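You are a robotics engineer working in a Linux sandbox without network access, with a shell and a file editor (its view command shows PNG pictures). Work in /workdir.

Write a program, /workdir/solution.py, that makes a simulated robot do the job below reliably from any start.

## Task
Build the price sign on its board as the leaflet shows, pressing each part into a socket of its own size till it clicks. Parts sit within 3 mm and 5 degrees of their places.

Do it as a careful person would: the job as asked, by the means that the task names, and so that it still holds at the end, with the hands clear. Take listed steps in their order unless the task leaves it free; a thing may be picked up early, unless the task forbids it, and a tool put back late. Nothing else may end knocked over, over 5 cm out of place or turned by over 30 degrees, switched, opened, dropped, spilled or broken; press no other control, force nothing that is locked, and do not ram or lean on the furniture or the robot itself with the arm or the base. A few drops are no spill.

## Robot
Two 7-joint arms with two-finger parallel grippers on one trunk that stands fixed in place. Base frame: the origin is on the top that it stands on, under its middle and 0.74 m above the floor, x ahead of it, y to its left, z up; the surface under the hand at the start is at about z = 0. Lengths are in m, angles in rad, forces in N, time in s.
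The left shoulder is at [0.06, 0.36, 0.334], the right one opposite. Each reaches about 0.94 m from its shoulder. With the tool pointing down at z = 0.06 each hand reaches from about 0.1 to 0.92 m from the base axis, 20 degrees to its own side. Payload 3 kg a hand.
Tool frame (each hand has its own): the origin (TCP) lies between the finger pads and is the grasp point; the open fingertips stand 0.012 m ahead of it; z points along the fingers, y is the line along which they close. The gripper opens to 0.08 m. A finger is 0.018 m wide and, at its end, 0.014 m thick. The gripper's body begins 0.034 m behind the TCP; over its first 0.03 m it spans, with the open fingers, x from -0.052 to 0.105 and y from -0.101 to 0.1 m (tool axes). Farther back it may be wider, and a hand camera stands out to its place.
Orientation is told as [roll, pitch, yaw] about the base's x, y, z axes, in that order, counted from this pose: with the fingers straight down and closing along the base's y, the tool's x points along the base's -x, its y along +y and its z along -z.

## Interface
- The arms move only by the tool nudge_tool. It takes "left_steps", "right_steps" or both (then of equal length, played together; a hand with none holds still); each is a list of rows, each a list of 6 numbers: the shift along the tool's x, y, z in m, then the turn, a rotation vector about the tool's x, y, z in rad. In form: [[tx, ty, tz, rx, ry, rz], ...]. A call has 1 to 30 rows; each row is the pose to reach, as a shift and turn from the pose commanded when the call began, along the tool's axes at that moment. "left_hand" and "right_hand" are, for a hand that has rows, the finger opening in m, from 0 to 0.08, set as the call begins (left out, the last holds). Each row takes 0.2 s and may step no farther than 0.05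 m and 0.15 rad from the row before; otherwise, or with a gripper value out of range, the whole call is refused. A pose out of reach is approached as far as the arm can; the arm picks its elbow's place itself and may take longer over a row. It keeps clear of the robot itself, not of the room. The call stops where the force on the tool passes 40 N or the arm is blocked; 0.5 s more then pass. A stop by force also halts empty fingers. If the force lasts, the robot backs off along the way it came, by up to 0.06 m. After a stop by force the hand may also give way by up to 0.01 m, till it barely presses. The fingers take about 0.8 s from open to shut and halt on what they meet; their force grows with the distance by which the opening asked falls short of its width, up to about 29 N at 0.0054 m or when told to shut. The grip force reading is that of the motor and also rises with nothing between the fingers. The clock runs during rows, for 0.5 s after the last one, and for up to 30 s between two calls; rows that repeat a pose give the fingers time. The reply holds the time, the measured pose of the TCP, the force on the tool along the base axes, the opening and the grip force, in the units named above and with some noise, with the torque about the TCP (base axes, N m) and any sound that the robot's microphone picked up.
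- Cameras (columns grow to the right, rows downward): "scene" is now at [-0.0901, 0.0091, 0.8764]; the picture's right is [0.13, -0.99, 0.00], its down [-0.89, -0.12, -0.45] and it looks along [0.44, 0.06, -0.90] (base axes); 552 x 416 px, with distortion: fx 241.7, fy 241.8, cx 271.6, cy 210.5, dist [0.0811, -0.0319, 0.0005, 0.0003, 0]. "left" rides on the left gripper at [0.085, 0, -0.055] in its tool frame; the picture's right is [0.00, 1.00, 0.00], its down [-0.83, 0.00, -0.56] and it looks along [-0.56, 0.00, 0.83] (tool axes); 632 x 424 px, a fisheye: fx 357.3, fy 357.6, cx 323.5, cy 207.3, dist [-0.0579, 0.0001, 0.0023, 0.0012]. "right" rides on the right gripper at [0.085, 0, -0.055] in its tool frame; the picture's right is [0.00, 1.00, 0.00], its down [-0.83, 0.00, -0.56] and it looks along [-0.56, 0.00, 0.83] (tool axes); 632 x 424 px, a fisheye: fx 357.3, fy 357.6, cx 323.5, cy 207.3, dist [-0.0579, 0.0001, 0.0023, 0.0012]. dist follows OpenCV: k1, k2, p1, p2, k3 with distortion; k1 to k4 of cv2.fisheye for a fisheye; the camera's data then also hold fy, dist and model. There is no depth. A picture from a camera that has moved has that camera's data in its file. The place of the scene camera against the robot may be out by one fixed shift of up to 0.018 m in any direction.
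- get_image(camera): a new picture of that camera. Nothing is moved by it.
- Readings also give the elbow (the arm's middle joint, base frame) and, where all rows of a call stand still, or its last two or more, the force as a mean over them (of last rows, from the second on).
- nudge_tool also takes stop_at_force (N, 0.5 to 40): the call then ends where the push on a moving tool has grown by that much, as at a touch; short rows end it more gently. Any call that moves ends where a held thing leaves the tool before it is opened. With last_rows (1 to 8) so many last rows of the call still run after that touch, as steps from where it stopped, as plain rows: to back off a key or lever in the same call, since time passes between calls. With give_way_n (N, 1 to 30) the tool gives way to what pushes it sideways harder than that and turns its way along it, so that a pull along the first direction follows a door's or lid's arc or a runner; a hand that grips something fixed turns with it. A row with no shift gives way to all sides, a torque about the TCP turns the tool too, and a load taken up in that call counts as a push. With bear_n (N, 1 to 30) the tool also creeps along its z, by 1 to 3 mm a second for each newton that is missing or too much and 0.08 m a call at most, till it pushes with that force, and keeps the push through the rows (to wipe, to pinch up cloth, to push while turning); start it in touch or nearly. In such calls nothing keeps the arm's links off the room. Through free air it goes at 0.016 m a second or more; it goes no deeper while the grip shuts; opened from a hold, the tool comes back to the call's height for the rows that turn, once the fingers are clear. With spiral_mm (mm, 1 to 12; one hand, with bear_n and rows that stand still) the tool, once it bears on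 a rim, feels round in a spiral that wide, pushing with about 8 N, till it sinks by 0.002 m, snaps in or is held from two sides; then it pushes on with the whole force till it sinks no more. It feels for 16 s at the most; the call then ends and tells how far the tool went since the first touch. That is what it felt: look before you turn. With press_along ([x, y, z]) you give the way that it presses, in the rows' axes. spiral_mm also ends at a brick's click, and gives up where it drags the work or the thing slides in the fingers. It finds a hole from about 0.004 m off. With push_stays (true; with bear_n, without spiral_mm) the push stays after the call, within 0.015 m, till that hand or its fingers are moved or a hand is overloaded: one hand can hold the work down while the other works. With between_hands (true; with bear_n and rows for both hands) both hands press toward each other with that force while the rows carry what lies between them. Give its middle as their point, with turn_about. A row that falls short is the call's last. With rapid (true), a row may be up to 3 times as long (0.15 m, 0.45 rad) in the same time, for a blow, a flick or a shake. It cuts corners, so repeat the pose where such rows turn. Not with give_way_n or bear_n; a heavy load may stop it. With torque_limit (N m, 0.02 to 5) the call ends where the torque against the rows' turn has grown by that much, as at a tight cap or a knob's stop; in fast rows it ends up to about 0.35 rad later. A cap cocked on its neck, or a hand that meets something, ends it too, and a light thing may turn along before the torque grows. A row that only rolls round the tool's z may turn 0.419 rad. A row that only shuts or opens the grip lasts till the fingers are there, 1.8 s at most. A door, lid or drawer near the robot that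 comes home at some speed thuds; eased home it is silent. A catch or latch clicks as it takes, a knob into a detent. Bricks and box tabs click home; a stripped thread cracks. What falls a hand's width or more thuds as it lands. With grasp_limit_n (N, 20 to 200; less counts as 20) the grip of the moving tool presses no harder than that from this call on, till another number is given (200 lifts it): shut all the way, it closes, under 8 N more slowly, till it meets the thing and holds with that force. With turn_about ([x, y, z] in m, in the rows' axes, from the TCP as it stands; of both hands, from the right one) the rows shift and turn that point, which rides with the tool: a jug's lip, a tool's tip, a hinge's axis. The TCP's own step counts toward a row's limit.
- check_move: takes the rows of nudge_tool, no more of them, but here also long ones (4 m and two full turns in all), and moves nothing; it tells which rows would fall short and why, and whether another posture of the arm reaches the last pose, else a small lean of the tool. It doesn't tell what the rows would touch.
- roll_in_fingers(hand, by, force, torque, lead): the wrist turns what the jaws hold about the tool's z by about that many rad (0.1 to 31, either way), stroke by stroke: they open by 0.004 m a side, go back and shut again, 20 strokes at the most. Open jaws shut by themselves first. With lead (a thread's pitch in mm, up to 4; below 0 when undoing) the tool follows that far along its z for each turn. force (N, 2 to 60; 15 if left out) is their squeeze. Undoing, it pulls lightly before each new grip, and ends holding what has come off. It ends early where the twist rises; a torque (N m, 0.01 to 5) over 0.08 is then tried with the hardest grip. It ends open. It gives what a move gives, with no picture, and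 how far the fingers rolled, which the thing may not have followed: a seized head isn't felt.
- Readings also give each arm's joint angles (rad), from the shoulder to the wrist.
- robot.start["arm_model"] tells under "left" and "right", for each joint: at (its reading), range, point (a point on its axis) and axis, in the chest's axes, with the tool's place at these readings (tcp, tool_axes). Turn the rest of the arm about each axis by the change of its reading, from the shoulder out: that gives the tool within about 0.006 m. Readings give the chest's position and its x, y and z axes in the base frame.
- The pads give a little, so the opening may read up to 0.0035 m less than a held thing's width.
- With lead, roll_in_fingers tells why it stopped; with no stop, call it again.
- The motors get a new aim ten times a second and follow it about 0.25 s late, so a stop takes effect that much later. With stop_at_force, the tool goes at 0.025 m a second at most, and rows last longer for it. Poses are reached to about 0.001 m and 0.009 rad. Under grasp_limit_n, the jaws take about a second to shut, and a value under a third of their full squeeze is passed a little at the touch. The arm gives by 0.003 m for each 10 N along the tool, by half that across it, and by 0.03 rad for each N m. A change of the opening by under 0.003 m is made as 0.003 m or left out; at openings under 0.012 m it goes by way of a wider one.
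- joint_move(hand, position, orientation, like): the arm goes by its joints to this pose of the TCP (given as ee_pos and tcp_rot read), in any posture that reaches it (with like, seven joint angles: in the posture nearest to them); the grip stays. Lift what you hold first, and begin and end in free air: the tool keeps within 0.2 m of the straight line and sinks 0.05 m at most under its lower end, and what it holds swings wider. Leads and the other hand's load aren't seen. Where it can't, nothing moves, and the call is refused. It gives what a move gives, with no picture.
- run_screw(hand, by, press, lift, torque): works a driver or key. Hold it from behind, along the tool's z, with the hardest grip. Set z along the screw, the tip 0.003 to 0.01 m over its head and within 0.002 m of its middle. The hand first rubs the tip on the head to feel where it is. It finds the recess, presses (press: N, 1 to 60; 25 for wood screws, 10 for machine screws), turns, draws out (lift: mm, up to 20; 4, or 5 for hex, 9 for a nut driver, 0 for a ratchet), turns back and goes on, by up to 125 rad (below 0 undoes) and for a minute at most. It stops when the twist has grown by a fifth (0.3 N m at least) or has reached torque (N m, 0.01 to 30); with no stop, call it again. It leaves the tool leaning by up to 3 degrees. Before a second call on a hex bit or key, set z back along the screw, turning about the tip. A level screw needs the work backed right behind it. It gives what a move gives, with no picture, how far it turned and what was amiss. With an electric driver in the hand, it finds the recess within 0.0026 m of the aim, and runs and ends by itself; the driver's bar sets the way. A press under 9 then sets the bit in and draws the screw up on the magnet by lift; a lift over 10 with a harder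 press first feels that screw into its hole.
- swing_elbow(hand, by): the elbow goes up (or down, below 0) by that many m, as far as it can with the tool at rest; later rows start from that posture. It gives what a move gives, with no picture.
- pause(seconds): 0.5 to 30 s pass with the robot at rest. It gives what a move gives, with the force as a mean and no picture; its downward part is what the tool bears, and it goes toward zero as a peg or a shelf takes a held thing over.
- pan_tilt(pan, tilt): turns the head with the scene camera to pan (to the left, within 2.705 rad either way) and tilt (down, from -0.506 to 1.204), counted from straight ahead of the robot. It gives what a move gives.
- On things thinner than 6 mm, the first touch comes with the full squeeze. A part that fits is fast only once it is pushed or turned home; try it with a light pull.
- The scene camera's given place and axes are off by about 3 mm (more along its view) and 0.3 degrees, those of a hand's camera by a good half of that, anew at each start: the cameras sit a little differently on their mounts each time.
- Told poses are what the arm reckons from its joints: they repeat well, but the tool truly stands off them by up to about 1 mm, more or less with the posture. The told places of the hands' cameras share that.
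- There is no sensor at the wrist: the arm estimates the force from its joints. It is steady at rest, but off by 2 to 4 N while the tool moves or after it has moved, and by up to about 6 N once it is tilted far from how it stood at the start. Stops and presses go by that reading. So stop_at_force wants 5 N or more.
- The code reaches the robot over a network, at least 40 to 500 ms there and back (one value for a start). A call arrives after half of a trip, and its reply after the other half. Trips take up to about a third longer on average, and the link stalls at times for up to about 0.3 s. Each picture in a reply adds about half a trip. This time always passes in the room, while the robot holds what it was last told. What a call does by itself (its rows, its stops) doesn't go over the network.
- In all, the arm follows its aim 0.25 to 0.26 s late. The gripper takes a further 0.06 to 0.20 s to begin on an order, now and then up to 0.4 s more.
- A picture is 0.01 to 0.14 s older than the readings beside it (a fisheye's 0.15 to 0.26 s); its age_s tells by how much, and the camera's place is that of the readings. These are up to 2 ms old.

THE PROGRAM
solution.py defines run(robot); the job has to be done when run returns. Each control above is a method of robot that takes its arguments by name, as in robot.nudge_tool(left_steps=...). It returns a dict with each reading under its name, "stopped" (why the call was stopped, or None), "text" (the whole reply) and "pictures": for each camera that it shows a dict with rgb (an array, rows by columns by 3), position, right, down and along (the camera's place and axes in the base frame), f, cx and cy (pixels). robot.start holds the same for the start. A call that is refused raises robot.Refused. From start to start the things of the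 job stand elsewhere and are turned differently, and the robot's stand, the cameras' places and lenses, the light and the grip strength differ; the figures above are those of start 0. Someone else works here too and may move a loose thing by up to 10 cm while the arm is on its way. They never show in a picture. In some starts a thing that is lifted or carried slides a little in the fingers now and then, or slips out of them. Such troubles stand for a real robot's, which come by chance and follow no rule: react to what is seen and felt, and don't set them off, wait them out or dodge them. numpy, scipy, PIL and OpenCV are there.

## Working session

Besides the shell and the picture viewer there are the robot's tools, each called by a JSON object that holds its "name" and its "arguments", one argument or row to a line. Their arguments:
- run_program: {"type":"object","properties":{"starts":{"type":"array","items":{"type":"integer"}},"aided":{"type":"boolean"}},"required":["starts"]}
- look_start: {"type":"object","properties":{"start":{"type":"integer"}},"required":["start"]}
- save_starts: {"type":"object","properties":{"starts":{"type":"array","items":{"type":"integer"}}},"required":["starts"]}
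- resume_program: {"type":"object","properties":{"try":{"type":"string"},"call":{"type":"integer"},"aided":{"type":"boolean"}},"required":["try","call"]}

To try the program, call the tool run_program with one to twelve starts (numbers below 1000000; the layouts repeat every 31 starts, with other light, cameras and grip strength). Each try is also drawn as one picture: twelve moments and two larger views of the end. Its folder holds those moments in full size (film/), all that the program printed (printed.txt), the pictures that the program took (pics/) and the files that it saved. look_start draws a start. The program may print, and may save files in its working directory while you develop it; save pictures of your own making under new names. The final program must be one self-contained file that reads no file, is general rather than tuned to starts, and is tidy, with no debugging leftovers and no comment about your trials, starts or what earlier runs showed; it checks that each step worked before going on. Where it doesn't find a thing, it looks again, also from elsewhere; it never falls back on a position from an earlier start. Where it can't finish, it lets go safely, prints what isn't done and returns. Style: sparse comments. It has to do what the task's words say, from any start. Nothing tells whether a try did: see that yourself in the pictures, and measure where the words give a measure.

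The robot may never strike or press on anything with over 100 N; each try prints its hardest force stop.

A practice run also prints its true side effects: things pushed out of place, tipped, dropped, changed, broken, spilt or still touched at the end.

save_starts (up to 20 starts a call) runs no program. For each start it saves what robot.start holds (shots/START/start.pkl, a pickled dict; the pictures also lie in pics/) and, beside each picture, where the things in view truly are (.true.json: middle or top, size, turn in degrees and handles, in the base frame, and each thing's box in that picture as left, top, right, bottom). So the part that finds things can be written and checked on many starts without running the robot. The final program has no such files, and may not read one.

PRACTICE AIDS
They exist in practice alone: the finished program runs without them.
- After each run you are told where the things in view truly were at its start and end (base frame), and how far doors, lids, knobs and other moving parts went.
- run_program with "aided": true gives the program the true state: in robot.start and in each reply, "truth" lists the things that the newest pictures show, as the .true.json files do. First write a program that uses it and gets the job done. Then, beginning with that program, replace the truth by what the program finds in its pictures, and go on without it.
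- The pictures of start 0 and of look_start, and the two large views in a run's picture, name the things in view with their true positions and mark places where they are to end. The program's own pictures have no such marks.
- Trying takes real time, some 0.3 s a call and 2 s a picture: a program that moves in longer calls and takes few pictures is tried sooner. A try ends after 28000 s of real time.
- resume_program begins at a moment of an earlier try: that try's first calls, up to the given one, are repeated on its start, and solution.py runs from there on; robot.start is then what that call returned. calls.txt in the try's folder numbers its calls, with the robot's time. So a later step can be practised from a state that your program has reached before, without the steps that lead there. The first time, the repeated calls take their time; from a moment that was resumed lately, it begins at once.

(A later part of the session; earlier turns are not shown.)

```bash
cd /workdir && cat src/e_arm.py src/f_plan.py src/f_plan2.py src/g_hand.py
```

```text
# ---------------------------------------------------------------- kinematics

DH = ((0, 0.333, 0), (0, 0, -1), (0, 0.316, 1), (0.0825, 0, 1), (-0.0825, 0.384, -1), (0, 0, 1), (0.088, 0, 1))
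TOOL = 0.207
# Balls that cover the right arm (the left is its mirror image), as (frame, x, y, z, radius); frame 0 is the base, 8 the tool.
BALLS = np.array([
    (0, 0, 0, 0.03, 0.08), (0, 0, 0, 0.1, 0.072), (0, -0.08, 0, 0.03, 0.1),
    (1, 0, 0, -0.17, 0.064), (1, 0, -0.015, -0.11, 0.064), (1, 0, -0.05, -0.05, 0.06), (1, 0, -0.075, 0, 0.062),
    (2, 0, 0, 0, 0.064), (2, 0, 0, 0.075, 0.062), (2, 0, -0.06, 0.045, 0.06), (2, 0, -0.12, 0.01, 0.063),
    (2, 0, -0.18, 0, 0.062), (3, 0, 0, -0.08, 0.06), (3, 0.04, 0.03, -0.04, 0.056), (3, 0.0825, 0.06, 0, 0.058),
    (4, 0, 0, 0, 0.058), (4, 0, 0, 0.06, 0.058), (4, -0.04, 0.04, 0.03, 0.056), (4, -0.0825, 0.09, 0, 0.062),
    (5, 0, 0, -0.23, 0.062), (5, 0, 0.04, -0.18, 0.054), (5, 0, 0.075, -0.125, 0.04), (5, 0, 0.085, -0.07, 0.04),
    (5, 0, 0.075, 0, 0.06), (6, 0, 0, 0, 0.056), (6, 0.088, 0.035, 0, 0.054), (6, 0.088, -0.015, 0, 0.054),
    (7, 0, 0, 0.075, 0.052), (7, 0, 0.055, 0.082, 0.04),
    *[(8, 0, y, -0.066, 0.042) for y in (-0.072, -0.036, 0, 0.036, 0.072)],
    (8, -0.036, 0, -0.05, 0.026), (8, 0.055, 0, -0.075, 0.02), (8, 0.087, 0, -0.056, 0.027),
    (8, 0, -0.045, -0.02, 0.026), (8, 0, 0.045, -0.02, 0.026), (8, 0, -0.04, 0, 0.02), (8, 0, 0.04, 0, 0.02),
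    (8, 0, 0, 0, 0.022)])
FRAME, RADIUS = BALLS[:, 0].astype(int), BALLS[:, 4]
IN_HAND = FRAME == 8
OWN_PAIRS = np.array([(i, j) for i, j in itertools.combinations(range(len(BALLS)), 2)
                      if IN_HAND[j] <= FRAME[i] <= 2 and FRAME[j] >= 5 and BALLS[j, 3] > -0.15 and BALLS[i, 2] > -0.15
                      or FRAME[i] in (3, 4, 5) and FRAME[j] == 8 and BALLS[i, 2:4].tolist() != [0.075, 0]]).T


def joint_turn(i, q):
    c, s, k = np.cos(q), np.sin(q), DH[i][2]
    R = np.zeros(np.shape(q) + (3, 3))
    R[..., 0, 0], R[..., 0, 1] = c, -s
    if k == 0:
        R[..., 1, 0], R[..., 1, 1], R[..., 2, 2] = s, c, 1
    else:
        R[..., 2, 0], R[..., 2, 1], R[..., 1, 2] = k * s, k * c, -k
    return R


class Chain:
    """One arm's geometry."""

    def __init__(self, side):
        self.side, self.sign = side, 1 if side == 'left' else -1
        self.base = np.array([0.06, 0.36 * self.sign, 0.001])
        self.low = np.array([-2.862, -1.727, -2.862, -3.036, -2.862, 0.018, -2.862 + self.sign * np.pi / 4])
        self.high = np.array([2.862, 1.727, 2.862, -0.105, 2.862, 3.717, 2.862 + self.sign * np.pi / 4])
        mirror = np.where(np.isin(FRAME, (2, 4, 6))[:, None], [1, 1, -self.sign], [1, -self.sign, 1])
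        self.centres = BALLS[:, 1:4] * mirror

    def convert(self, q):
        """From told joint angles to the model's, and back."""
        s = -self.sign
        return np.asarray(q) * [s, 1, s, -1, s, -1, s] + [0, 0, 0, 0, 0, np.pi, 0]

    def frames(self, Q):
        Q = np.atleast_2d(Q)
        P, R = [np.tile(self.base, (len(Q), 1))], [np.tile(np.eye(3), (len(Q), 1, 1))]
        for i, (a, d, _) in enumerate(DH):
            R.append(R[-1] @ joint_turn(i, Q[:, i]))
            P.append(P[-1] + a * R[-2][:, :, 0] + d * R[-1][:, :, 2])
        return np.stack(P + [P[-1] + TOOL * R[-1][:, :, 2]], 1), np.stack(R + [R[-1] * [-1, -1, 1]], 1)

    def tool(self, q):
        P, R = self.frames(q)
        return pose(P[0, 8], R[0, 8])

    def balls(self, Q):
        P, R = self.frames(Q)
        return P[:, FRAME] + np.einsum('nbij,bj->nbi', R[:, FRAME], self.centres)

    def margin(self, Q):
        return np.minimum(Q - self.low, self.high - Q).min(-1)

    def solve(self, T, count=90):
        """The postures that reach a tool pose, sampled along the last joint."""
        q7 = np.linspace(self.low[6], self.high[6], count)
        R6 = (T[:3, :3] * [-1, -1, 1]) @ joint_turn(6, q7).transpose(0, 2, 1)
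        v = self.base + [0, 0, 0.333] - (T[:3, 3] - TOOL * T[:3, 2] - 0.088 * R6[:, :, 0])
        a, b, bend = np.hypot(0.316, 0.0825), np.hypot(0.384, 0.0825), np.arctan2(0.0825, [0.316, 0.384]).sum()
        v6, out = np.einsum('nji,nj->ni', R6, v), []
        with np.errstate(invalid='ignore', divide='ignore'):
            q4 = np.arccos((a * a + b * b - (v * v).sum(1)) / (2 * a * b)) - np.pi - bend
            wx = 0.0825 - 0.0825 * np.cos(q4) - 0.316 * np.sin(q4)
            wz = -0.384 + 0.0825 * np.sin(q4) - 0.316 * np.cos(q4)
            s5 = np.arcsin(v6[:, 2] / wx)
            for q5 in (s5, np.where(s5 > 0, np.pi, -np.pi) - s5):
                q6 = (np.arctan2(wz, wx * np.cos(q5)) - np.arctan2(v6[:, 1], v6[:, 0]) + 1) % (2 * np.pi) - 1
                R = R6 @ (joint_turn(3, q4) @ joint_turn(4, q5) @ joint_turn(5, q6)).transpose(0, 2, 1)
                out += [np.c_[np.arctan2(s * R[:, 1, 2], s * R[:, 0, 2]), s * np.arccos(np.clip(R[:, 2, 2], -1, 1)),
                              np.arctan2(s * R[:, 2, 1], -s * R[:, 2, 0]), q4, q5, q6, q7] for s in (1, -1)]
        Q = np.vstack(out)
        return Q[self.margin(Q) > 0]

    def follow(self, Q, T):
        """The postures near these that reach a pose close by; not a number where there is none."""
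        for _ in range(5):
            P, R = self.frames(Q)
            axes = R[:, 1:8, :, 2]
            J = np.concatenate([np.cross(axes, P[:, 8:] - P[:, 1:8]), axes], 2)
            miss = np.c_[T[:3, 3] - P[:, 8], np.cross(R[:, 8], T[:3, :3], axis=-2).sum(2) / 2]
            Q = Q + (J @ np.linalg.solve(J.transpose(0, 2, 1) @ J + 1e-4 * np.eye(6), miss[..., None]))[..., 0]
        return np.where(abs(miss).max(1, keepdims=True) < MM, Q, np.nan)


def own_gap(B):
    i, j = OWN_PAIRS
    return (np.linalg.norm(B[:, i] - B[:, j], axis=2) - RADIUS[i] - RADIUS[j]).min(1)


def gaps_between(P, radius, balls):
    """For each set of balls in P, the least gap to these others, given as rows of x, y, z, radius."""
    d = (cdist(P.reshape(-1, 3), balls[:, :3]) - balls[:, 3]).min(1)
    return (d.reshape(P.shape[:2]) - radius).min(1)


# ---------------------------------------------------------------- keeping clear

def skin(opening, load=None):
    """Small balls on the hand's surface, as rows of x, y, z, radius in the tool frame. Each radius holds a margin."""
    rows = [(s * x, y, z, 16) for x, z in ((13, -46), (20, -62), (20, -88)) for s in (-1, 1) for y in np.linspace(-90, 90, 8)]
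    rows += [(-46, y, z, 10) for y in (-7, 7) for z in (-52, -60)] + [(50, 0, -76, 14)]
    rows += [(x, y, z, 11) for y in (-9, 9) for x, z in ((90, -47), (97, -60), (82, -65), (79, -55))]
    tip = [(x, y, 10.5, 3) for x in (-7.5, 0, 7.5) for y in (1.5, 7, 12.5)] + [(x, y, z, 3.5) for x in (-7.5, 7.5) for y, z in (
        (1.5, 3), (13, 3), (14, -5), (19, -13), (24.5, -22))]
    rows += [(x, s * (opening / MM / 2 + y), z, r) for s in (-1, 1) for x, y, z, r in tip]
    rows = np.array(rows) * MM
    return rows if load is None else np.vstack([rows, np.c_[load, np.full(len(load), 2 * MM)]])


class Clutter:
    """The table and the convex things on it, each shrunk by the give."""

    def __init__(self, solids, floor=0.0, give=0.0):
        self.groups, self.floor = [], floor
        for group in ([s for s in solids if s.V[:, 2].max() < 0.07], [s for s in solids if s.V[:, 2].max() >= 0.07]):
            if group:
                n = max(len(s.d) for s in group)
                planes = np.float32([np.resize(np.c_[s.N, s.d + give], (n, 4)) for s in group]).transpose(2, 1, 0)
                self.groups.append((planes.reshape(4, -1), n, max(s.V[:, 2].max() for s in group)))

    def gap(self, P, radius):
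        """The least gap for each set of balls."""
        gap = P[..., 2] - radius - self.floor
        for planes, n, top in self.groups:
            near = P[..., 2] - radius < top + 0.03
            d = (np.float32(P[near]) @ planes[:3] + planes[3]).reshape(-1, n, planes.shape[1] // n).max(1).min(1)
            gap[near] = np.minimum(gap[near], d - np.broadcast_to(radius, near.shape)[near])
        return gap.min(-1)

    def hand_gap(self, poses, balls):
        poses = np.asarray(poses)
        return self.gap(balls[:, :3] @ poses[:, :3, :3].transpose(0, 2, 1) + poses[:, None, :3, 3], balls[:, 3])


def line(A, B, step=6 * MM):
    move = untwist(inv(A) @ B)
    n = int(max(np.linalg.norm(move[:3]) / step, np.linalg.norm(move[3:]) / 0.1)) + 1
    return [A @ twist(move * i / n) for i in range(n + 1)]


Body = namedtuple('Body', 'links hand')


def body(chain, q, hand):
    return Body(np.c_[chain.balls(q)[0], RADIUS][~IN_HAND], np.c_[apply(chain.tool(q), hand[:, :3]), hand[:, 3]])


def link_slack(chain, Q, clutter, other):
    """Clearance beyond the wanted margins: of the links from things, and of the arm from itself and the other."""
    B, links = chain.balls(Q), (FRAME > 1) & ~IN_HAND
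    slack = np.minimum(own_gap(B) - 0.018, clutter.gap(B[:, links], RADIUS[links]) - 0.02)
    if other is not None:
        slack = np.minimum(slack, gaps_between(B[:, FRAME > 1], RADIUS[FRAME > 1], other.links) - 0.02)
        slack = np.minimum(slack, gaps_between(B[:, links], RADIUS[links], other.hand) - 0.02)
    return slack


def slack(chain, Q, clutter, hand, other):
    P, R = chain.frames(Q)
    H = hand[:, :3] @ R[:, 8].transpose(0, 2, 1) + P[:, 8:]
    gap = clutter.gap(H, hand[:, 3])
    near = np.linalg.norm(P[:, 8] - other.hand[:, :3].mean(0), axis=1) < 0.3
    if near.any():
        gap[near] = np.minimum(gap[near], gaps_between(H[near], hand[:, 3], other.hand))
    return np.minimum(link_slack(chain, Q, clutter, other), gap - 0.015)


def effort(A, B):
    d = abs(np.asarray(A) - B)
    return d.max(-1) + 0.25 * np.linalg.norm(d, axis=-1)


def route(chain, a, b, room, tries):
    """Postures leading from a to b on straight lines in joint space, or None. room(Q) is the slack."""
    ends = np.array([a, b])
    at_ends = np.minimum(room(ends), 0.005) - 0.002

    def free(Q):
        need = (at_ends + 0.025 * np.linalg.norm(Q[:, None] - ends, axis=2)).min(1)
        return room(Q) > np.minimum(need, 0)

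    def clear(p, q):
        Q = np.linspace(p, q, int(abs(q - p).max() / 0.025) + 3)
        return free(Q[::6]).all() and free(Q).all()

    if clear(a, b):
        return [b]
    rng = np.random.default_rng(tries)
    V = a + rng.uniform(0, 1, (tries, 1)) * (b - a) + rng.normal(0, 1, (tries, 7)) * rng.uniform(0.1, 0.9, (tries, 1))
    V = V[chain.margin(V) > 0.06]
    V = V[room(V) > 0.005] if len(V) else V
    after_a, before_b = [], []
    for v in V[np.argsort(effort(V, a) + effort(V, b))]:
        first, second = clear(a, v), clear(v, b)
        if first and second:
            return [v, b]
        after_a += [v] * int(first)
        before_b += [v] * int(second)
    pairs = sorted(itertools.product(after_a, before_b), key=lambda p: effort(a, p[0]) + effort(*p) + effort(p[1], b))
    return next(([u, v, b] for u, v in pairs[:tries // 3] if clear(u, v)), None)


def legs(chain, a, b):
    """Split a move so that the tool neither strays nor sinks more than the robot allows."""
    P = chain.frames(np.linspace(a, b, 21))[0][:, 8]
    strays = np.linalg.norm(P - np.linspace(P[0], P[-1], 21), axis=1).max()
    if strays < 0.16 and min(P[0, 2], P[-1, 2]) - P[:, 2].min() < 0.035:
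        return [b]
    return legs(chain, a, (a + b) / 2) + legs(chain, (a + b) / 2, b)


def strain(chain, Q):
    """How awkward these postures are."""
    return 0.1 / np.maximum(chain.margin(Q), 0.01) + 0.12 * (Q[:, 2] ** 2 + Q[:, 4] ** 2) + 3 * np.maximum(Q[:, 3] + 1, 0)


def postures(chain, poses, clutter, other):
    """Postures at the first pose from which the arm can slide through the others, with their costs."""
    Q = chain.solve(poses[0])
    cost, now = np.zeros(len(Q)), Q
    for i, T in enumerate(poses):
        now = chain.follow(now, T) if i else now
        keep = (chain.margin(now) > 0.06) & (now[:, 3] < -0.55) & (abs(now - Q).max(1) < 0.7)
        Q, now, cost = Q[keep], now[keep], cost[keep]
        if not len(Q):
            break
        room = link_slack(chain, now, clutter, other)
        cost = np.maximum(cost, strain(chain, now) + 25 * np.maximum(0.02 - room, 0))
        Q, now, cost = (x[room > -0.008] for x in (Q, now, cost))
    return Q, cost


# ---------------------------------------------------------------- grips
# G is the tool's pose in the part's frame.

Grip = namedtuple('Grip', 'G width gape cost')
Ways = namedtuple('Ways', 'Q cost tags')
HOVER, TIP_GAP, GIVE = 0.055, 2.5 * MM, 2.5 * MM
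# Tilts of the hand, camera up, with the lift that each needs to keep the hand's body off the table.
LEANS = ((0, 0), (0.4, 0), (-0.4, 0), (0.75, 0), (0.93, 0), (1.0, 0.0045))


def dip(tilt):
    """How far the lowest corner of a tilted fingertip lies below the grasp point."""
    return 0.012 * np.cos(tilt) + 0.009 * abs(np.sin(tilt))


def head_grips(kind):
    """Grips from above that leave the foot free for its socket."""
    lowest = 0.0205 if kind.finned else 0.009
    sides = [(0, kind.waist, 0.0)] + [(np.pi / 2, kind.length, 0.3)] * int(kind.blunt and kind.length > kind.width)
    return [Grip(aimed([0, 0, lowest + dip(tilt)], -UP, [1, 0, 0]) @ spin('z', yaw + half) @ spin('y', tilt),
                 width, max(width + 0.01, 0.02), cost + 4 * abs(tilt))
            for tilt in (0, 0.35, -0.35) for yaw, width, cost in sides for half in (0, np.pi)]


def foot_grips(kind, attitude):
    """Grips on the ends of the foot that leave the head free for the other hand."""
    if attitude == UPTURNED:
        poses = [(aimed([0, 0, -0.0075], UP, [0, 1, 0]) @ spin('z', half), 0) for half in (0, np.pi)]
    else:
        poses = [(aimed([0, dip(t) + TIP_GAP - kind.width / 2, 0.0045 - dip(np.pi / 2 - t)],
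                        [0, -np.cos(t), np.sin(t)], [0, 0, -1]), 5 * t) for t in (0, 0.3)]
    return [Grip(G, kind.foot[0], min(kind.length + 0.008, 0.08), cost) for G, cost in poses]


def rim_grips():
    return [Grip(aimed([0, 0, TIP_GAP + dip(tilt)], -UP, [1, 0, 0]) @ spin('z', half) @ spin('y', tilt), 0.0136, 0.021, 4 * abs(tilt))
            for tilt in (0, 0.25, -0.25) for half in (0, np.pi)]


def plate_grips():
    """Grips on the strip of a lying visor's plate that stands above its fin."""
    return [Grip(aimed([x, TIP_GAP + dip(tilt), 0.00425], [0, -1, 0], [1, 0, 0]) @ spin('z', half) @ spin('y', tilt),
                 0.0085, 0.021, abs(tilt) + 25 * abs(x)) for x in (0, 0.025, -0.025) for tilt, _ in LEANS for half in (0, np.pi)]


def pinches(part, clutter, raises=(0,), spares=(0.014, 0.008)):
    """Grips that do to shift a part however it lies, and on whose way the fingers meet nothing else."""
    kind, out = part.kind, []
    level = aimed(middle(part), UP, part.T[:3, 0] if abs(part.T[2, 0]) < 0.9 else part.T[:3, 1])
    V = apply(inv(level) @ part.T, kind.shape.V)
    centre, size = (V.min(0) + V.max(0)) / 2, np.ptp(V, axis=0)
    for axis, off, skew, (tilt, lift), up, half in itertools.product(
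            (0, 1), (0, 0.2, -0.2, 0.36, -0.36), (0, 0.35, -0.35), LEANS, raises, (0, np.pi)):
        if size[axis] > 0.077 or skew and not (axis and off):
            continue
        under = V[:, 2].min() + kind.length * (abs(part.T[2, 0]) / 2 + axis * off * part.T[2, 0])
        T = aimed([0, 0, 0], -UP, np.eye(3)[1 - axis]) @ spin('z', half + skew) @ spin('y', tilt)
        T[:3, 3] = [*(centre - 0.006 * T[:3, 2] + off * size * np.eye(3)[1 - axis])[:2], under + max(up, lift) + dip(tilt) + TIP_GAP]
        if clutter.hand_gap([level @ T], skin(size[axis]))[0] > -MM:
            cost = abs(tilt) + 3 * abs(off) + 3 * abs(skew) + 0.6 * (axis == 0) + 150 * max(up, lift)
            out += [Grip(inv(part.T) @ level @ T, size[axis], min(size[axis] + spare + 0.012 * abs(skew), 0.08),
                         cost + 80 * (spares[0] - spare)) for spare in spares]
    return out


def parting(grip):
    """The opening with which the fingers let go among seated parts."""
    return max(grip.width + 0.006, 0.013)


def above(T):
    """The pose back along the tool from which it comes in."""
    return T @ pose([0, 0, -HOVER / max(-T[2, 2], 0.6)])


def gather(options):
    """Join (postures, costs, tag) triples."""
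    options = [o for o in options if len(o[0])]
    if not options:
        return None
    return Ways(np.vstack([o[0] for o in options]), np.concatenate([o[1] for o in options]), [o[2] for o in options for _ in o[0]])


def approach(arm, poses, opening, clutter):
    """Postures at the first pose from which the hand slides clear of all things through the others, with their costs."""
    def path(step):
        return poses[:1] + [T for A, B in zip(poses, poses[1:]) for T in line(A, B, step)[1:]]

    end, hand = poses[-1], skin(opening)
    if apart(end, pose(arm.chain.base)) > 0.95 or clutter.hand_gap(poses, hand).min() < 0 or clutter.hand_gap(path(0.012), hand).min() < 0:
        return np.zeros((0, 7)), np.zeros(0)
    Q, cost = postures(arm.chain, path(0.03), clutter, arm.other.stump())
    snags = sum(apart(poses[0], T) < 0.015 and turned(poses[0], T) < 0.2 for T in arm.snags)
    return Q, cost + 2.5 * max(-arm.chain.sign * end[1, 3], 0) + 2 * snags


# ---------------------------------------------------------------- moving an arm

class Trouble(Exception):
    """A step didn't work. The second argument, if any, is the place to look at next."""


class Dropped(Trouble):
    pass


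Held = namedtuple('Held', 'kind T grip')


class Arm:
    def __init__(self, robot, side):
        self.robot, self.side, self.chain = robot, side, Chain(side)
        self.load, self.other, self.mount, self.calibrated = None, None, LENS, False
        self.clicked, self.snags = False, []
        self.read(robot.start)

    def read(self, reply):
        s = self.side
        self.T = pose(reply[s + '_ee_pos'], Rotation.from_euler('xyz', reply[s + '_tcp_rot']).as_matrix() @ DOWN)
        self.q = self.chain.convert(reply[s + '_joint angles'])
        self.opening, self.force = reply[s + '_gripper_width'], np.array(reply[s + '_force'])

    def call(self, name, **arguments):
        reply = getattr(self.robot, name)(**arguments)
        self.clicked |= any(word in str(reply.get('heard')) for word in ('snap', 'click'))
        for arm in (self, self.other):
            arm.read(reply)
        for arm in (self, self.other):
            if arm.load is not None and arm.opening < min(arm.load.grip.width / 2, arm.load.grip.width - 1.5 * MM):
                kind, arm.load = arm.load.kind, None
                raise Dropped(f'the {kind.name} slipped out', arm.T[:3, 3] * [1, 1, 0])
        return reply

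    @property
    def held_at(self):
        return self.T @ self.load.T

    def body(self):
        return body(self.chain, self.q, self.skin())

    def stump(self):
        """The pieces of this arm that cannot get out of the way."""
        column = [(0, 0, z, radius) for z, radius in ((0.165, 0.064), (0.225, 0.07), (0.29, 0.085), (0.333, 0.09))]
        return Body(np.vstack([BALLS[FRAME == 0, 1:], column]) + [*self.chain.base, 0], np.array([[0, 0, 9.0, 0]]))

    def skin(self):
        return skin(self.opening, None if self.load is None else apply(self.load.T, self.load.kind.shape.V))

    def slide(self, *poses, speed=0.12, **how):
        """Move the tool on straight lines through these poses; tells whether it got there."""
        path = [self.T]
        for T in poses:
            path += line(path[-1], T, 0.2 * speed)[1:]
        for i in range(1, len(path), 30):
            if self.rows([untwist(inv(self.T) @ T).tolist() for T in path[i:i + 30]], **how)['stopped']:
                return False
        return apart(self.T, path[-1]) < 2.5 * MM and turned(self.T, path[-1]) < 0.04

    def rows(self, rows, **how):
        return self.call('nudge_tool', **{self.side + '_steps': rows}, **how)

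    def still(self, count, **how):
        return self.rows([[0.0] * 6] * count, **how)

    def jaws(self, opening):
        if abs(opening - self.opening) > 1.5 * MM:
            self.still(3, **{self.side + '_hand': float(min(opening, 0.08))})

    def grasp(self, width):
        """Shut the fingers; tells whether they met a thing of this width."""
        self.still(5, **{self.side + '_hand': 0.0})
        for _ in range(2):
            if self.opening > width + 2 * MM:
                self.still(3)
        return max(width - 4 * MM, width / 2) < self.opening < width + 2 * MM

    def bear(self, force, *poses, **how):
        """Press down with this force, on the spot or on the way through these poses."""
        how.update(bear_n=force, press_along=(-self.T[2, :3]).tolist())
        return self.slide(*poses, speed=0.05, **how) if poses else self.still(3, **how)

    def release(self, opening):
        self.load = None
        self.jaws(opening)

    def rise(self, by):
        return self.slide(shifted(self.T, UP * by))

    def joint_move(self, q):
        T = self.chain.tool(q)
        return self.call('joint_move', hand=self.side, position=T[:3, 3].tolist(), like=self.chain.convert(q).tolist(),
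                         orientation=Rotation.from_matrix(T[:3, :3] @ DOWN).as_euler('xyz').tolist())

    def swing(self, q, halvings=3):
        """Go straight to a posture, in shorter steps if the robot refuses, and back again if it meets something."""
        start = self.q
        try:
            if not self.joint_move(q)['stopped']:
                return True
            halvings = 0
            self.joint_move(start)
        except self.robot.Refused:
            pass
        return halvings > 0 and abs(q - start).max() > 0.2 and all(self.swing(v, halvings - 1) for v in ((start + q) / 2, q))

    def travel(self, Q, cost, clutter):
        """Go to the cheapest of these postures to which there is a way; returns its index, or None."""
        other, hand = self.other.body(), self.skin()
        cost = cost + effort(Q, self.q) + 99 * (link_slack(self.chain, Q, clutter, other) < -0.012)
        for attempt in range(5):
            if cost.min() > 90:
                break
            best = cost.argmin()
            path = route(self.chain, self.q, Q[best], lambda V: slack(self.chain, V, clutter, hand, other), 200 + 100 * attempt)
            if path and all(self.swing(q) for via in path for q in legs(self.chain, self.q, via)):
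                return best
            cost = cost + 1.5 * (effort(Q, Q[best]) < 0.6)
            self.snags += [self.chain.tool(Q[best])] * (attempt == 0)
        return None

    def view(self):
        other = self.other
        solids = [s.moved(self.T) for s in fingers(self.opening) + PALM]
        solids += [s.moved(other.T) for s in fingers(other.opening) + PALM + STALK]
        balls = np.vstack([self.body().links[FRAME[~IN_HAND] < 6], other.body().links])
        view = View(self.robot.get_image(camera=self.side)['pictures'][self.side], self.T @ self.mount, solids, balls)
        if not self.calibrated and self.opening > 0.079:
            self.calibrate(view)
        return view

    def calibrate(self, view):
        """Find where the camera sits from the open finger pads in its picture."""
        guesses = [self.T @ pose(np.array([0.83, 0, 0.56]) * k * MM) for k in (-2, 0, 2)]
        best = max((fit(view, OPEN_PADS, T, [2 * MM] * 3 + [1e-3] * 3, reaches=(12, 8, 5, 3, 2, 2)) for T in guesses),
                   key=lambda f: f.score)
        if best.score > 0.75:
            self.mount, self.calibrated = inv(best.T) @ view.T, True
            view.T = self.T @ self.mount
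```

```bash
cd /workdir && sed -n 1,330p src/h_job.py
```

```text
# ---------------------------------------------------------------- the job

Plan = namedtuple('Plan', 'cost arm part ways spot')


class Job:
    def __init__(self, robot):
        self.robot, self.bench = robot, Bench()
        self.arms = left, right = Arm(robot, 'left'), Arm(robot, 'right')
        left.other, right.other = right, left
        self.rng, self.whim, self.board_shift = np.random.default_rng(0), 0.0, np.zeros(3)

    def noise(self, size=None):
        """Grows with each failure, so that another way is tried."""
        return self.whim * self.rng.random(size)

    # ---- getting about

    def go(self, arm, ways):
        """Bring the arm into one of these postures; returns its tag."""
        air = self.bench.airspace()
        self.withdraw(arm, air)
        cost = ways.cost + self.noise(len(ways.Q))
        goal = body(arm.chain, ways.Q[(cost + effort(ways.Q, arm.q)).argmin()], arm.skin())
        for margin in (0.07, 9):
            if arm.other.load is None and self.room(arm.other, arm.other.q, goal)[0] < margin:
                self.park(arm.other, goal)
            index = arm.travel(ways.Q, cost, air)
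            if index is not None:
                return ways.tags[index]
        raise Trouble(f'the {arm.side} arm found no way')

    @staticmethod
    def room(arm, Q, goal):
        return gaps_between(arm.chain.balls(Q)[:, FRAME > 1], RADIUS[FRAME > 1], np.vstack(goal))

    def withdraw(self, arm, air):
        hand, other = arm.skin(), arm.other.body()
        here = np.c_[apply(arm.T, hand[:, :3]), hand[:, 3]]
        if gaps_between(here[None, :, :3], hand[:, 3], other.hand)[0] < 0.005:
            arm.slide(arm.T @ pose([0, 0, -0.04]))
        elif air.hand_gap([arm.T], hand)[0] < 0 and arm.T[2, 3] < 0.09:
            arm.slide(above(arm.T))

    def park(self, arm, goal):
        air = self.bench.airspace()
        self.withdraw(arm, air)
        Q = np.array([[arm.chain.sign * a, lean, 0, lean - 1.9, 0, 1.9, np.clip(arm.q[6], -1.5, 1.5)]
                      for a in np.arange(-0.2, 2.7, 0.4) for lean in (-0.6, -0.2)])
        room = self.room(arm, Q, goal)
        cost = 15 * np.maximum(0.18 - room, 0) + 100 * np.maximum(0.05 - room, 0) + 0.3 * abs(abs(Q[:, 0]) - 0.9)
        return arm.travel(Q, cost - cost.min() + self.noise(len(Q)), air) is not None

    def look(self, at, height=0.42, arms=None):
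        """A view of this point from a free hand, or None."""
        air = self.bench.airspace()
        for arm in arms or sorted((a for a in self.arms if a.load is None), key=lambda a: abs(a.chain.base[1] - at[1])):
            options = []
            for lean, side in [(0, 0)] + list(itertools.product((0.25, 0.5), np.arange(6) * np.pi / 3)):
                eye = at + height * np.array([np.tan(lean) * np.cos(side), np.tan(lean) * np.sin(side), 1])
                extra = 3 * lean + 3 * self.noise()
                for roll in np.arange(8) * np.pi / 4:
                    T = aimed(eye, at - eye, [np.sin(roll), np.cos(roll), 0]) @ inv(LENS)
                    if air.hand_gap([T], skin(0.08))[0] > 0.02:
                        Q, cost = postures(arm.chain, [T], air, arm.other.stump())
                        options.append((Q, cost + extra + 0.7 * abs(np.sin(roll)), None))
            ways = gather(options)
            if ways is not None:
                try:
                    self.go(arm, ways)
                except Dropped:
                    raise
                except Trouble:
                    continue
                arm.jaws(0.08)
                return arm.view()
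        return None

    # ---- finding things

    def survey(self):
        bench, head = self.bench, View(self.robot.start['pictures']['scene'])
        gaze = head.ground([head.size / 2])[0, 1]
        for arm in self.arms:
            arm.rise(max(0.38 - arm.T[2, 3], 0))
        views = []
        for lines in ((0.42, 0.14, -0.14, -0.42), (-0.7, -0.28, 0, 0.28, 0.7)):
            for i, y in enumerate(lines):
                views += [self.look(np.array([x, gaze + y, 0])) for x in (0.15, 0.45)[::(-1) ** i]]
            views = [v for v in views if v is not None]
            area = [-0.06, gaze - max(lines) - 0.2], [0.76, gaze + max(lines) + 0.2]
            if bench.find_board(views, chart(*area, 3 * MM, RIM)):
                score, leaflet = find_leaflet(views, chart(*area, 2 * MM, 0.0), bench.board)
                if score > 0.45:
                    break
        else:
            raise Trouble('the board and its leaflet were not found')
        bench.leaflet, bench.stands = leaflet, find_stands(views, leaflet)
        for view in views:
            bench.note(view, view.ground([view.size / 2])[0], 0.27)
        for arm, x, y in itertools.product(self.arms, (0.3, 0.4, 0.2), (0.2, 0.35)):
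            if not arm.calibrated:
                self.look(np.array([x, arm.chain.sign * y, 0]), arms=[arm])

    def examine(self, at, height=0.28):
        at = np.array([at[0], at[1], 0])
        view = self.look(at, height)
        if view is not None:
            if self.bench.on_board(at, 0.15):
                self.check_board(view)
            self.bench.note(view, at, 0.7 * height)
        return view

    def check_board(self, view, others=()):
        """The board's pose as this view has it, or None. If it has been moved, the bench learns of it."""
        bench = self.bench
        f = bench.fit_board(view, bench.board, others)
        if f.score > 0.6 and f.count > 100:
            bench.board = aimed([*f.T[:2, 3], RIM], UP, f.T[:3, 0])
            return f.T
        if f.count > 250:
            bench.find_board([view], chart(bench.board[:2, 3] - 0.3, bench.board[:2, 3] + 0.3, 3 * MM, RIM))
        return None

    def search(self, kind, near):
        """Look over the table and the board till every wanted part of this kind is known."""
        bench = self.bench
        places = [np.array([x, bench.leaflet[1, 3] + y, 0]) for x in (0.1, 0.3, 0.5) for y in (-0.48, -0.24, 0, 0.24, 0.48)]
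        for at in [near] + sorted(places + [bench.board[:3, 3]], key=lambda p: distance(p, near)):
            if not bench.lacks(kind):
                break
            view = self.examine(at + [*self.noise(2) * 0.04, 0], 0.3)
            part = view and bench.lacks(kind) and bench.find_askew(view, kind)
            if part:
                view = self.look(middle(part), 0.19)
                self.rescue(view and bench.find_askew(view, kind) or part)

    # ---- choosing a way

    def ways_to_take(self, arm, part, grips, clutter, then=None):
        """Ways to come down with one of these grips and, if a move is given, to go on by it."""
        options, best = [], np.inf
        for grip in sorted(grips, key=lambda g: g.cost):
            if best < grip.cost + 0.2 or len(options) > 11:
                break
            T = part.T @ grip.G
            Q, cost = approach(arm, [above(T), T] + ([] if then is None else [then @ T]), grip.gape, clutter)
            if len(Q):
                options.append((Q, cost + grip.cost, grip))
                best = min(best, cost.min() + grip.cost)
        return gather(options)

    def takes(self, part, grips, clutter, then=None):
        """Each arm that gets at the part with its ways, the better first."""
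        takes = [(arm, self.ways_to_take(arm, part, grips, clutter, then)) for arm in self.arms]
        return sorted(((a, w) for a, w in takes if w is not None), key=lambda t: t[1].cost.min() + self.noise())

    @staticmethod
    def ways_to_seat(arm, kind, grip, board, sockets, clutter):
        options = []
        for socket, turn in itertools.product(sockets, kind.turns):
            T = board @ socket @ turn @ grip.G
            options.append((*approach(arm, [shifted(T, UP * 0.045), T], parting(grip), clutter), (socket, turn)))
        return gather(options)

    def seating_grips(self, arm, kind, board, sockets, clutter):
        """The grips with which this arm reaches one of these sockets, each with that cost added."""
        grips, out = head_grips(kind), []
        for pair in zip(grips[::2], grips[1::2]):
            if any(g.cost < pair[0].cost + 0.5 and g.width == kind.waist for g in out):
                break
            ways = self.ways_to_seat(arm, kind, pair[0], board, sockets, clutter)
            if ways is not None:
                out += [g._replace(cost=g.cost + ways.cost.min()) for g in pair]
        return out

    def direct(self, part, seating, clutter):
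        """Plans that bring a part into a socket without putting it down."""
        attitude, plans = part.kind.attitude(part.T), []
        for arm in self.arms:
            grips = seating[arm]
            if attitude != UPRIGHT:
                then = [g.cost for g in seating[arm.other] if g.width == part.kind.waist]
                grips = [g._replace(cost=g.cost + min(then)) for g in foot_grips(part.kind, attitude) if then]
            ways = self.ways_to_take(arm, part, grips, clutter)
            if ways is not None:
                plans.append(Plan(ways.cost.min() + self.noise(), arm, part, ways, None))
        return plans

    def spots(self, kind, rest, near, without=None):
        """Poses on free table, the nearest first."""
        bench = self.bench
        x, y, _ = bench.leaflet[:3, 3]
        grid = chart([0.18, y - 0.5], [x - 0.06, y + 0.5], 0.03, 0.0).reshape(-1, 3)
        room = bench.low_things(without).gap(grid[:, None] + [0, 0, 0.012], np.zeros(1))
        cost = np.linalg.norm(grid - near * [1, 1, 0], axis=1) + 8 * np.maximum(kind.length / 2 + 0.035 - room, 0)
        cost += 3 * sum(np.maximum(abs(np.linalg.norm(grid - a.chain.base, axis=1) - 0.5) - 0.18, 0) for a in self.arms)
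        chosen = []
        for i in np.argsort(cost + 0.1 * self.noise(len(grid))):
            if room[i] > kind.length / 2 + 0.008 and len(chosen) < 8 and all(distance(grid[i], p) > 0.05 for p in chosen):
                chosen.append(grid[i])
        return [pose(p) @ spin('z', yaw) @ rest for p in chosen for yaw in np.arange(8) * np.pi / 4]

    @staticmethod
    def ways_to_set_down(arm, T, grip, clutter):
        return gather([(*approach(arm, [above(T @ grip.G), T @ grip.G], grip.gape, clutter), T)])

    @staticmethod
    def shifting_grips(part, clutter):
        kind, attitude = part.kind, part.kind.attitude(part.T)
        grips = head_grips(kind) if attitude == UPRIGHT else foot_grips(kind, attitude)
        others = pinches(part, clutter)
        if kind.finned:
            others = [g for g in others if g.width > kind.foot[0]] + plate_grips() if attitude == LYING else []
        return grips + [g._replace(cost=g.cost + 0.5) for g in others]

    def detour(self, part, seating, clutter):
        """A plan that carries a part to where a direct plan exists."""
        kind = part.kind
        for arm, ways in self.takes(part, self.shifting_grips(part, clutter), clutter):
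            grip = ways.tags[(ways.cost + self.noise(len(ways.cost))).argmin()]
            own = np.array([tag is grip for tag in ways.tags])
            plans = []
            for spot in self.spots(kind, kind.rests[kind.attitude(part.T)], middle(part), part):
                down = self.ways_to_set_down(arm, spot, grip, clutter)
                then = [] if down is None else self.direct(Part(kind, spot, 1), seating, clutter)
                if then:
                    cost = 1 + ways.cost.min() + down.cost.min() + min(p.cost for p in then)
                    plans.append(Plan(cost, arm, part, gather([(ways.Q[own], ways.cost[own], grip)]), spot))
                if len(plans) == 4:
                    break
            if plans:
                return [min(plans, key=lambda p: p.cost)]
        return []

    def choose(self, kind, seating):
        parts, plans = self.bench.stock(kind), []
        for planner, give, easy in ((self.direct, 0, 4.5), (self.detour, 0, 9), (self.detour, GIVE, 0)):
            plans += [p for part in parts for p in planner(part, seating, self.bench.clutter(part, give))]
            if any(p.cost < easy for p in plans):
                break
        if not plans:
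            raise Trouble(f'no hand gets at the {kind.name}', middle(parts[self.rng.integers(len(parts))]))
        return min(plans, key=lambda p: p.cost)

    # ---- making room

    def hardship(self, board, limit=np.inf):
        """How hard the free sockets are to reach with the board at this pose, counted up to a limit."""
        bench = copy.copy(self.bench)
        bench.board, bench.loose, total = board, [], 0.0
        clutter = bench.clutter()
        for kind, socket in sorted(((k, S) for k in KINDS for S in bench.free_sockets(k)), key=lambda s: (board @ s[1])[0, 3]):
            grips = [g for arm in self.arms for g in self.seating_grips(arm, kind, board, [socket], clutter) if g.width == kind.waist]
            total += max(min((g.cost for g in grips), default=12) - 1.8, 0)
            if total > limit:
                break
        return total

    def roomier_board(self):
        """The small shift of the board, as x, y and turn from where it was found, that best frees its sockets."""
        bench, walls = self.bench, Clutter(self.bench.furniture(), floor=-1.0)
        edge = np.vstack([np.linspace(a, b, 12) for a, b, _, _ in PLATE.edges()])
        loose = [apply(p.T, p.kind.shape.V) for p in bench.loose]
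        tight = min(walls.gap(apply(bench.board, edge)[None], np.zeros(len(edge)))[0], 0.01)
        best = self.hardship(bench.board) - 1, None
        for turn, far, angle in itertools.product((0, 0.2, -0.2, 0.38, -0.38), (0.037, 0.022), np.arange(12) * np.pi / 6):
            shift = np.array([far * np.cos(angle), far * np.sin(angle), turn])
            board = nudged(bench.board, shift - self.board_shift)
            cost = 20 * far + 3 * abs(turn) + 1.5 * sum(beyond(apply(inv(board), V), BOARD).min() < 0.004 for V in loose)
            if cost < best[0] and walls.gap(apply(board, edge)[None], np.zeros(len(edge)))[0] >= tight:
                best = min(best, (cost + self.hardship(board, best[0] - cost), shift), key=lambda b: b[0])
        return best[1]

    def shift_board(self, shift):
        """Take the board by the rim of a socket near its middle and slide it; tells whether a hand got at it."""
        bench, step = self.bench, shift - self.board_shift
        handle, clutter = Part(None, bench.board @ HANDLE, 1), bench.clutter()
        grips = [g for g in rim_grips() if clutter.hand_gap([handle.T @ g.G], skin(g.gape))[0] > 0]
        for arm, ways in self.takes(handle, grips, Clutter(bench.furniture()), nudged(bench.board, step) @ inv(bench.board)):
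            grip = self.go(arm, ways)
            arm.jaws(grip.gape)
            board = self.check_board(arm.view())
            if board is None or apart(board @ HANDLE, handle.T) > 0.015:
                raise Trouble('the board is not where it was', handle.T[:3, 3])
            self.take(arm, pose(apply(board, HANDLE[:3, 3]), (bench.board @ HANDLE)[:3, :3]) @ grip.G, grip, 'board')
            board, hold = bench.board, inv(bench.board) @ shifted(arm.T, UP * 2.5 * MM)
            arm.slide(board @ hold)
            arm.slide(*[nudged(board, k * step) @ hold for k in np.linspace(0, 1, 13)[1:]], stop_at_force=25)
            arm.rise(-1.5 * MM)
            bench.board = aimed([*(arm.T @ inv(hold))[:2, 3], RIM], UP, (arm.T @ inv(hold))[:3, 0])
            arm.release(grip.gape)
            arm.slide(above(arm.T))
            self.examine(bench.board[:3, 3], 0.34)
            self.board_shift += [*(bench.board - board)[:2, 3], untwist(inv(board) @ bench.board)[5]]
            return True
        return False

    # ---- handling a part

    def come_over(self, arm, part, ways):
        """Hover over a part and look at it again; returns the part as it is now and the grip."""
        bench, kind, place = self.bench, part.kind, middle(part)
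        grip = self.go(arm, ways)
        arm.jaws(grip.gape)
        view = arm.view()
        if bench.on_board(place, 0.1):
            self.check_board(view)
        seen = [p for p in bench.note(view, place, 0.11) if p.kind is kind and distance(middle(p), place) < 0.015]
        if not seen:
            arm.snags.append(arm.T)
            raise Trouble(f'the {kind.name} is not where it was', place)
        bench.add(seen[0])
        T = kind.like(seen[0].T, part.T)
        if turned(T, part.T) > 0.25 or bench.clutter(seen[0], GIVE).hand_gap([T @ grip.G], skin(grip.gape))[0] < -0.5 * MM:
            raise Trouble(f'the {kind.name} lies otherwise than it seemed')
        return seen[0], T @ grip.G, grip

    @staticmethod
    def take(arm, goal, grip, name):
        """Come down from above and shut the fingers on a thing."""
        start = arm.T
        arrived = arm.slide(goal @ pose([0, 0, -0.035])) and arm.slide(goal, stop_at_force=12)
        if arrived and apart(arm.T, goal) > 0.8 * MM:
            arm.slide(goal)
        if not (arrived and arm.grasp(grip.width)):
            arm.snags.append(start)
            arm.jaws(grip.gape)
```

```bash
cd /workdir && sed -n 330,620p src/h_job.py
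```

```text
            arm.jaws(grip.gape)
            arm.slide(start)
            raise Trouble(f'the fingers missed the {name}', goal[:3, 3])

    def pick(self, arm, part, ways):
        part, goal, grip = self.come_over(arm, part, ways)
        self.take(arm, goal, grip, part.kind.name)
        self.bench.forget(part)
        arm.load = Held(part.kind, inv(grip.G), grip)
        arm.slide(shifted(goal, UP * 0.01), above(goal))

    def rescue(self, part):
        """Lift a part that lies askew and lay it on free table."""
        clutter = self.bench.clutter()
        for arm, ways in self.takes(part, pinches(part, clutter, (0, 0.003, 0.006), (0.02, 0.012, 0.006)), clutter)[:1]:
            grip = self.go(arm, ways)
            start, goal = arm.T, part.T @ grip.G
            arm.snags.append(start)
            arm.jaws(grip.gape)
            arm.slide(goal, stop_at_force=8)
            arm.grasp(grip.width)
            if arm.opening > 3 * MM and arm.slide(shifted(arm.T, UP * 0.008), stop_at_force=7):
                arm.load = Held(part.kind, inv(goal) @ part.T, grip._replace(width=arm.opening))
            else:
                arm.jaws(grip.gape)
            arm.slide(start)
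            if arm.load is None:
                raise Trouble(f'the fingers missed the fallen {part.kind.name}', middle(part))
            self.free_hands()

    def set_down(self, arm, spots):
        """Lay the load at the first of these poses that can be reached."""
        kind, T, grip = arm.load
        clutter, held = self.bench.clutter(), grip._replace(G=inv(T))
        for spot in spots:
            sunk = Clutter([]).hand_gap([spot @ held.G], skin(grip.gape))[0]
            spot = shifted(spot, UP * (max(-sunk, 0) + 0.5 * MM))
            ways = self.ways_to_set_down(arm, spot, held, clutter)
            if ways is not None:
                self.go(arm, ways)
                arm.slide(spot @ held.G, stop_at_force=8)
                part = Part(kind, kind.put(arm.held_at), 0.3)
                arm.release(grip.gape)
                arm.slide(above(arm.T))
                self.bench.add(part)
                self.bench.note(arm.view(), middle(part), 0.11)
                return
        raise Trouble(f'there is no place for the {kind.name}')

    def free_hands(self):
        for arm in self.arms:
            if arm.load is not None:
                kind = arm.load.kind
                rest = min((r @ t for r in kind.rests for t in kind.turns), key=lambda r: (r @ inv(arm.load.T))[2, 2])
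                self.set_down(arm, self.spots(kind, rest, arm.T[:3, 3]))

    def meetings(self, giver, grips):
        """Ways for the giver to hold out its load; each tag holds the ways for the other hand to come for it."""
        bench, taker, air = self.bench, giver.other, self.bench.airspace()
        kind, G = giver.load.kind, inv(giver.load.T)
        turn = max(kind.turns[::len(kind.turns) // 2], key=lambda t: apply(t @ G, [0.085, 0, -0.1])[1])
        between = (giver.T[:3, 3] + bench.board[:3, 3]) / 2
        places = list(itertools.product((0.28, 0.36, 0.44), np.arange(-0.3, 0.31, 0.1), (0.125, 0.2), (-0.7, 0, 0.7), (0.55, 0.9, 1.57)))
        prior = np.array([2 * distance(np.array([x, y, 0]), between) + 8 * z + 0.7 * bench.on_board(np.array([x, y, 0]), 0.05)
                          + 0.5 * (roll > 1) + 0.5 * self.rng.random() for x, y, z, _, roll in places])
        options = []
        for i in np.argsort(prior):
            x, y, z, yaw, roll = places[i]
            W = pose([x, y, z]) @ spin('z', yaw + np.pi * (giver.side == 'right')) @ spin('x', roll) @ turn
            if air.hand_gap([W @ G], giver.skin())[0] < 0.018:
                continue
            Q, cost = postures(giver.chain, [W @ G], air, taker.stump())
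            if len(Q):
                best = (cost + effort(Q, giver.q)).argmin()
                takes = self.ways_to_receive(taker, kind, W, grips, air, body(giver.chain, Q[best], giver.skin()))
                if takes is not None:
                    near = effort(Q, Q[best]) < 0.3
                    options.append((Q[near], cost[near] + prior[i] + (takes.cost + 0.5 * effort(takes.Q, taker.q)).min(), None))
            if len(options) == 10:
                break
        return gather(options)

    def ways_to_receive(self, taker, kind, T, grips, air, giver):
        options = []
        for grip in grips:
            end = T @ grip.G
            poses = [end @ pose([0, 0, -kind.height - 0.02]), end @ pose([0, 0, 0.004])]
            if air.hand_gap(poses, skin(grip.gape)).min() > 0.015:
                Q, cost = postures(taker.chain, poses, air, giver)
                dark = kind.finned and self.bench.behind((poses[0] @ LENS)[:3, 3], apply(T, kind.shape.V))
                options.append((Q, cost + grip.cost + 5 * dark, grip))
        return gather(options)

    def hand_over(self, giver, grips):
        taker, kind = giver.other, giver.load.kind
        grips = [g._replace(gape=g.width + 0.02) for g in grips if g.width == kind.waist]
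        ways = self.meetings(giver, grips)
        if ways is not None:
            self.go(giver, ways)
            ways = self.ways_to_receive(taker, kind, giver.held_at, grips, self.bench.airspace(), giver.body())
        if ways is None:
            raise Trouble('the hands cannot meet')
        taker.jaws(grips[0].gape)
        grip = self.go(taker, ways)
        start = taker.T
        for _ in range(3):
            view, offer = taker.view(), giver.held_at
            if self.stands_out(view, kind, offer):
                f = locate(view, kind, offer, giver.T, [2 * MM, 2 * MM, 2 * MM, 0.03, 0.04, 0.03])
                if turned(f.T, offer) > 0.4 or f.score < 0.4:
                    break
                offer = f.T
            goal = offer @ grip.G
            if taker.slide(goal @ pose([0, 0, -kind.height])) and taker.slide(goal, stop_at_force=12) and taker.grasp(grip.width):
                taker.load = Held(kind, inv(grip.G), grip)
                giver.release(min(kind.foot[0] + 0.012, 0.08))
                taker.slide(taker.T @ pose([0, 0, -0.04]))
                return
            taker.jaws(grip.gape)
            taker.slide(start)
        raise Trouble(f'the {kind.name} could not be handed over')

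    def stands_out(self, view, kind, T):
        return not kind.finned or self.bench.behind(view.eye, apply(T, kind.shape.V)) == 0

    def check_load(self, arm, view, backdrop=()):
        """Measure how the load sits in the fingers, if this view shows it."""
        kind = arm.load.kind
        if self.stands_out(view, kind, arm.held_at):
            f = locate(view, kind, arm.held_at, arm.T, [1.5 * MM, 0.3 * MM, 1.5 * MM, 0.01, 0.04, 0.01], backdrop)
            if f.score > 0.5 and f.count > 30:
                arm.load = arm.load._replace(T=inv(arm.T) @ f.T)

    def inspect_load(self, arm):
        """Hold the load over bare table and measure it there."""
        bench, air, options = self.bench, self.bench.airspace(), []
        V = apply(arm.load.T, arm.load.kind.shape.V)
        for spot in self.spots(arm.load.kind, pose(R=DOWN), bench.board[:3, 3]):
            T = shifted(spot, UP * 0.1)
            T = shifted(T, (spot[:3, 3] - apply(T, [-0.07, 0, 0.1])))
            if bench.behind((T @ LENS)[:3, 3], apply(T, V)) == 0 and air.hand_gap([T], arm.skin())[0] > 0.018:
                options.append((*postures(arm.chain, [T], air, arm.other.stump()), None))
        ways = gather(options)
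        if ways is not None:
            self.go(arm, ways)
            self.check_load(arm, arm.view())

    def sight(self, arm, socket):
        """The socket's pose and the load's, both from one picture."""
        view = arm.view()
        board = self.check_board(view, arm.load.kind.shape.at(arm.held_at))
        if board is None:
            return None
        self.check_load(arm, view, [PLATE.moved(board)])
        return aimed(apply(board, socket[:3, 3]), UP, (board @ socket)[:3, 0])

    def insert(self, arm):
        bench, kind = self.bench, arm.load.kind
        for attempt in range(5):
            if kind.finned:
                self.inspect_load(arm)
            grip = arm.load.grip._replace(G=inv(arm.load.T))
            ways = self.ways_to_seat(arm, kind, grip, bench.board, bench.free_sockets(kind), bench.clutter())
            if ways is None:
                break
            socket, turn = self.go(arm, ways)
            start, seat = arm.T, self.sight(arm, socket @ turn)
            if seat is None:
                self.find_board_again(arm)
                continue
            if apart(shifted(seat, UP * 0.045), arm.held_at) > 0.02 or turned(seat, arm.held_at) > 0.3:
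                continue
            arm.slide(shifted(seat, UP * 0.025) @ inv(arm.load.T))
            arm.slide(shifted(seat, UP * 0.01) @ inv(arm.load.T), stop_at_force=12)
            seat = self.sight(arm, socket @ turn)
            if seat is not None and apart(seat, arm.held_at) < 0.016 and self.press_home(arm, seat, attempt):
                arm.release(parting(grip))
                arm.rise(0.045)
                return self.confirm(arm, kind, socket)
            arm.snags.append(start)
            arm.rise(0.04)
        raise Trouble(f'the {kind.name} did not go into its socket')

    @staticmethod
    def press_home(arm, seat, attempt):
        """Push the load into the socket below it; tells whether it went in."""
        def sunk():
            return (inv(seat) @ arm.held_at)[2, 3] < 2.5 * MM

        arm.clicked = False
        if not arm.slide(shifted(seat, UP * 0.0075) @ inv(arm.load.T)):
            return False
        arm.bear(25, spiral_mm=3 + attempt)
        if not arm.clicked and (inv(seat) @ arm.held_at)[2, 3] < 4.5 * MM:
            arm.slide(shifted(arm.T, UP * -0.007), stop_at_force=22)
        return arm.clicked or sunk() and (attempt > 1 or not arm.load.kind.finned)

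    def find_board_again(self, arm):
        self.park(arm, arm.other.body())
        view = self.look(self.bench.board[:3, 3] * [1, 1, 0], arms=[arm.other])
        if view is None:
            arm.rise(0.02)
            view = arm.view()
        self.check_board(view)

    def proud(self, view, kind, socket):
        """How far a part stands above its seat: infinite if it isn't there, None if the view doesn't tell."""
        board = self.bench.fit_board(view, self.bench.board, kind.shape.at(self.bench.board @ socket))
        if kind.finned or board.score < 0.6:
            return None
        seat = board.T @ socket
        f = fit(view, kind.shape, seat, [0.3 * MM, 0.3 * MM, 3 * MM, 0.03, 0.03, 0.02], view.solids + [PLATE.moved(board.T)])
        off = untwist(inv(seat) @ f.T)
        return None if f.count < 25 else off[2] if f.score > 0.45 and np.hypot(*off[:2]) < 2 * MM else np.inf

    def confirm(self, arm, kind, socket):
        """See that the part is home; if it isn't, press on its top."""
        seat, start = self.bench.board @ socket, arm.T
        for attempt in range(3):
            proud = self.proud(arm.view(), kind, socket)
            if arm.clicked and (proud is None or proud < 1.5 * MM or attempt) or attempt == 2 and proud is not None and proud < MM:
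                return self.bench.seat(kind, socket)
            if attempt == 2 or proud == np.inf and not arm.clicked:
                break
            tool = min((seat @ spin('z', k * np.pi / 2) @ pose(R=DOWN) for k in range(4)), key=lambda T: turned(T, start))
            arm.jaws(0.0)
            arm.slide(shifted(tool, UP * (kind.height + 0.022)))
            arm.slide(shifted(tool, UP * (kind.height + 0.004)), speed=0.01, stop_at_force=24)
            arm.slide(start)
        raise Trouble(f'the {kind.name} is not in its socket', seat[:3, 3])

    # ---- the whole

    def mount(self, kind, near):
        """Bring one part of this kind nearer to its socket, or into it."""
        bench = self.bench
        self.search(kind, near)
        if not bench.stock(kind):
            raise Trouble(f'no {kind.name} was found')
        seating = {arm: self.seating_grips(arm, kind, bench.board, bench.free_sockets(kind), bench.clutter()) for arm in self.arms}
        if not any(g.cost < 5 and g.width == kind.waist for grips in seating.values() for g in grips):
            shift = self.roomier_board()
            if shift is not None and self.shift_board(shift):
                return
        _, arm, part, ways, spot = self.choose(kind, seating)
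        self.pick(arm, part, ways)
        if spot is not None:
            return self.set_down(arm, [spot])
        if kind.attitude(part.T) != UPRIGHT:
            self.hand_over(arm, seating[arm.other])
            arm = arm.other
        self.insert(arm)

    def build(self, kind):
        failures, near, doubt = 0, self.bench.board[:3, 3], False
        while self.bench.free_sockets(kind) and failures < 12:
            wanted, self.whim = len(self.bench.free_sockets(kind)), min(0.4 * max(failures - 2, 0), 2.0)
            try:
                self.free_hands()
                if doubt and not self.bench.lacks(kind):
                    self.examine(near)
                doubt = False
                self.mount(kind, near)
            except Trouble as trouble:
                print('Trying again:', trouble.args[0])
                if len(trouble.args) > 1:
                    near, doubt = trouble.args[1], True
            failures = 0 if len(self.bench.free_sockets(kind)) < wanted else failures + 1

    def finish(self):
        try:
            self.free_hands()
        except Trouble as trouble:
            print(trouble.args[0])
        for arm in self.arms:
            self.park(arm, arm.other.body())


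def run(robot):
    job = Job(robot)
    try:
        job.survey()
        for kind in KINDS:
            job.build(kind)
    except Trouble as trouble:
        print(trouble.args[0])
    job.finish()
    missing = [f'{len(job.bench.free_sockets(k))} x {k.name}' for k in KINDS if job.bench.free_sockets(k)]
    print('Not done: ' + ', '.join(missing) if missing else 'The sign is built.')
```

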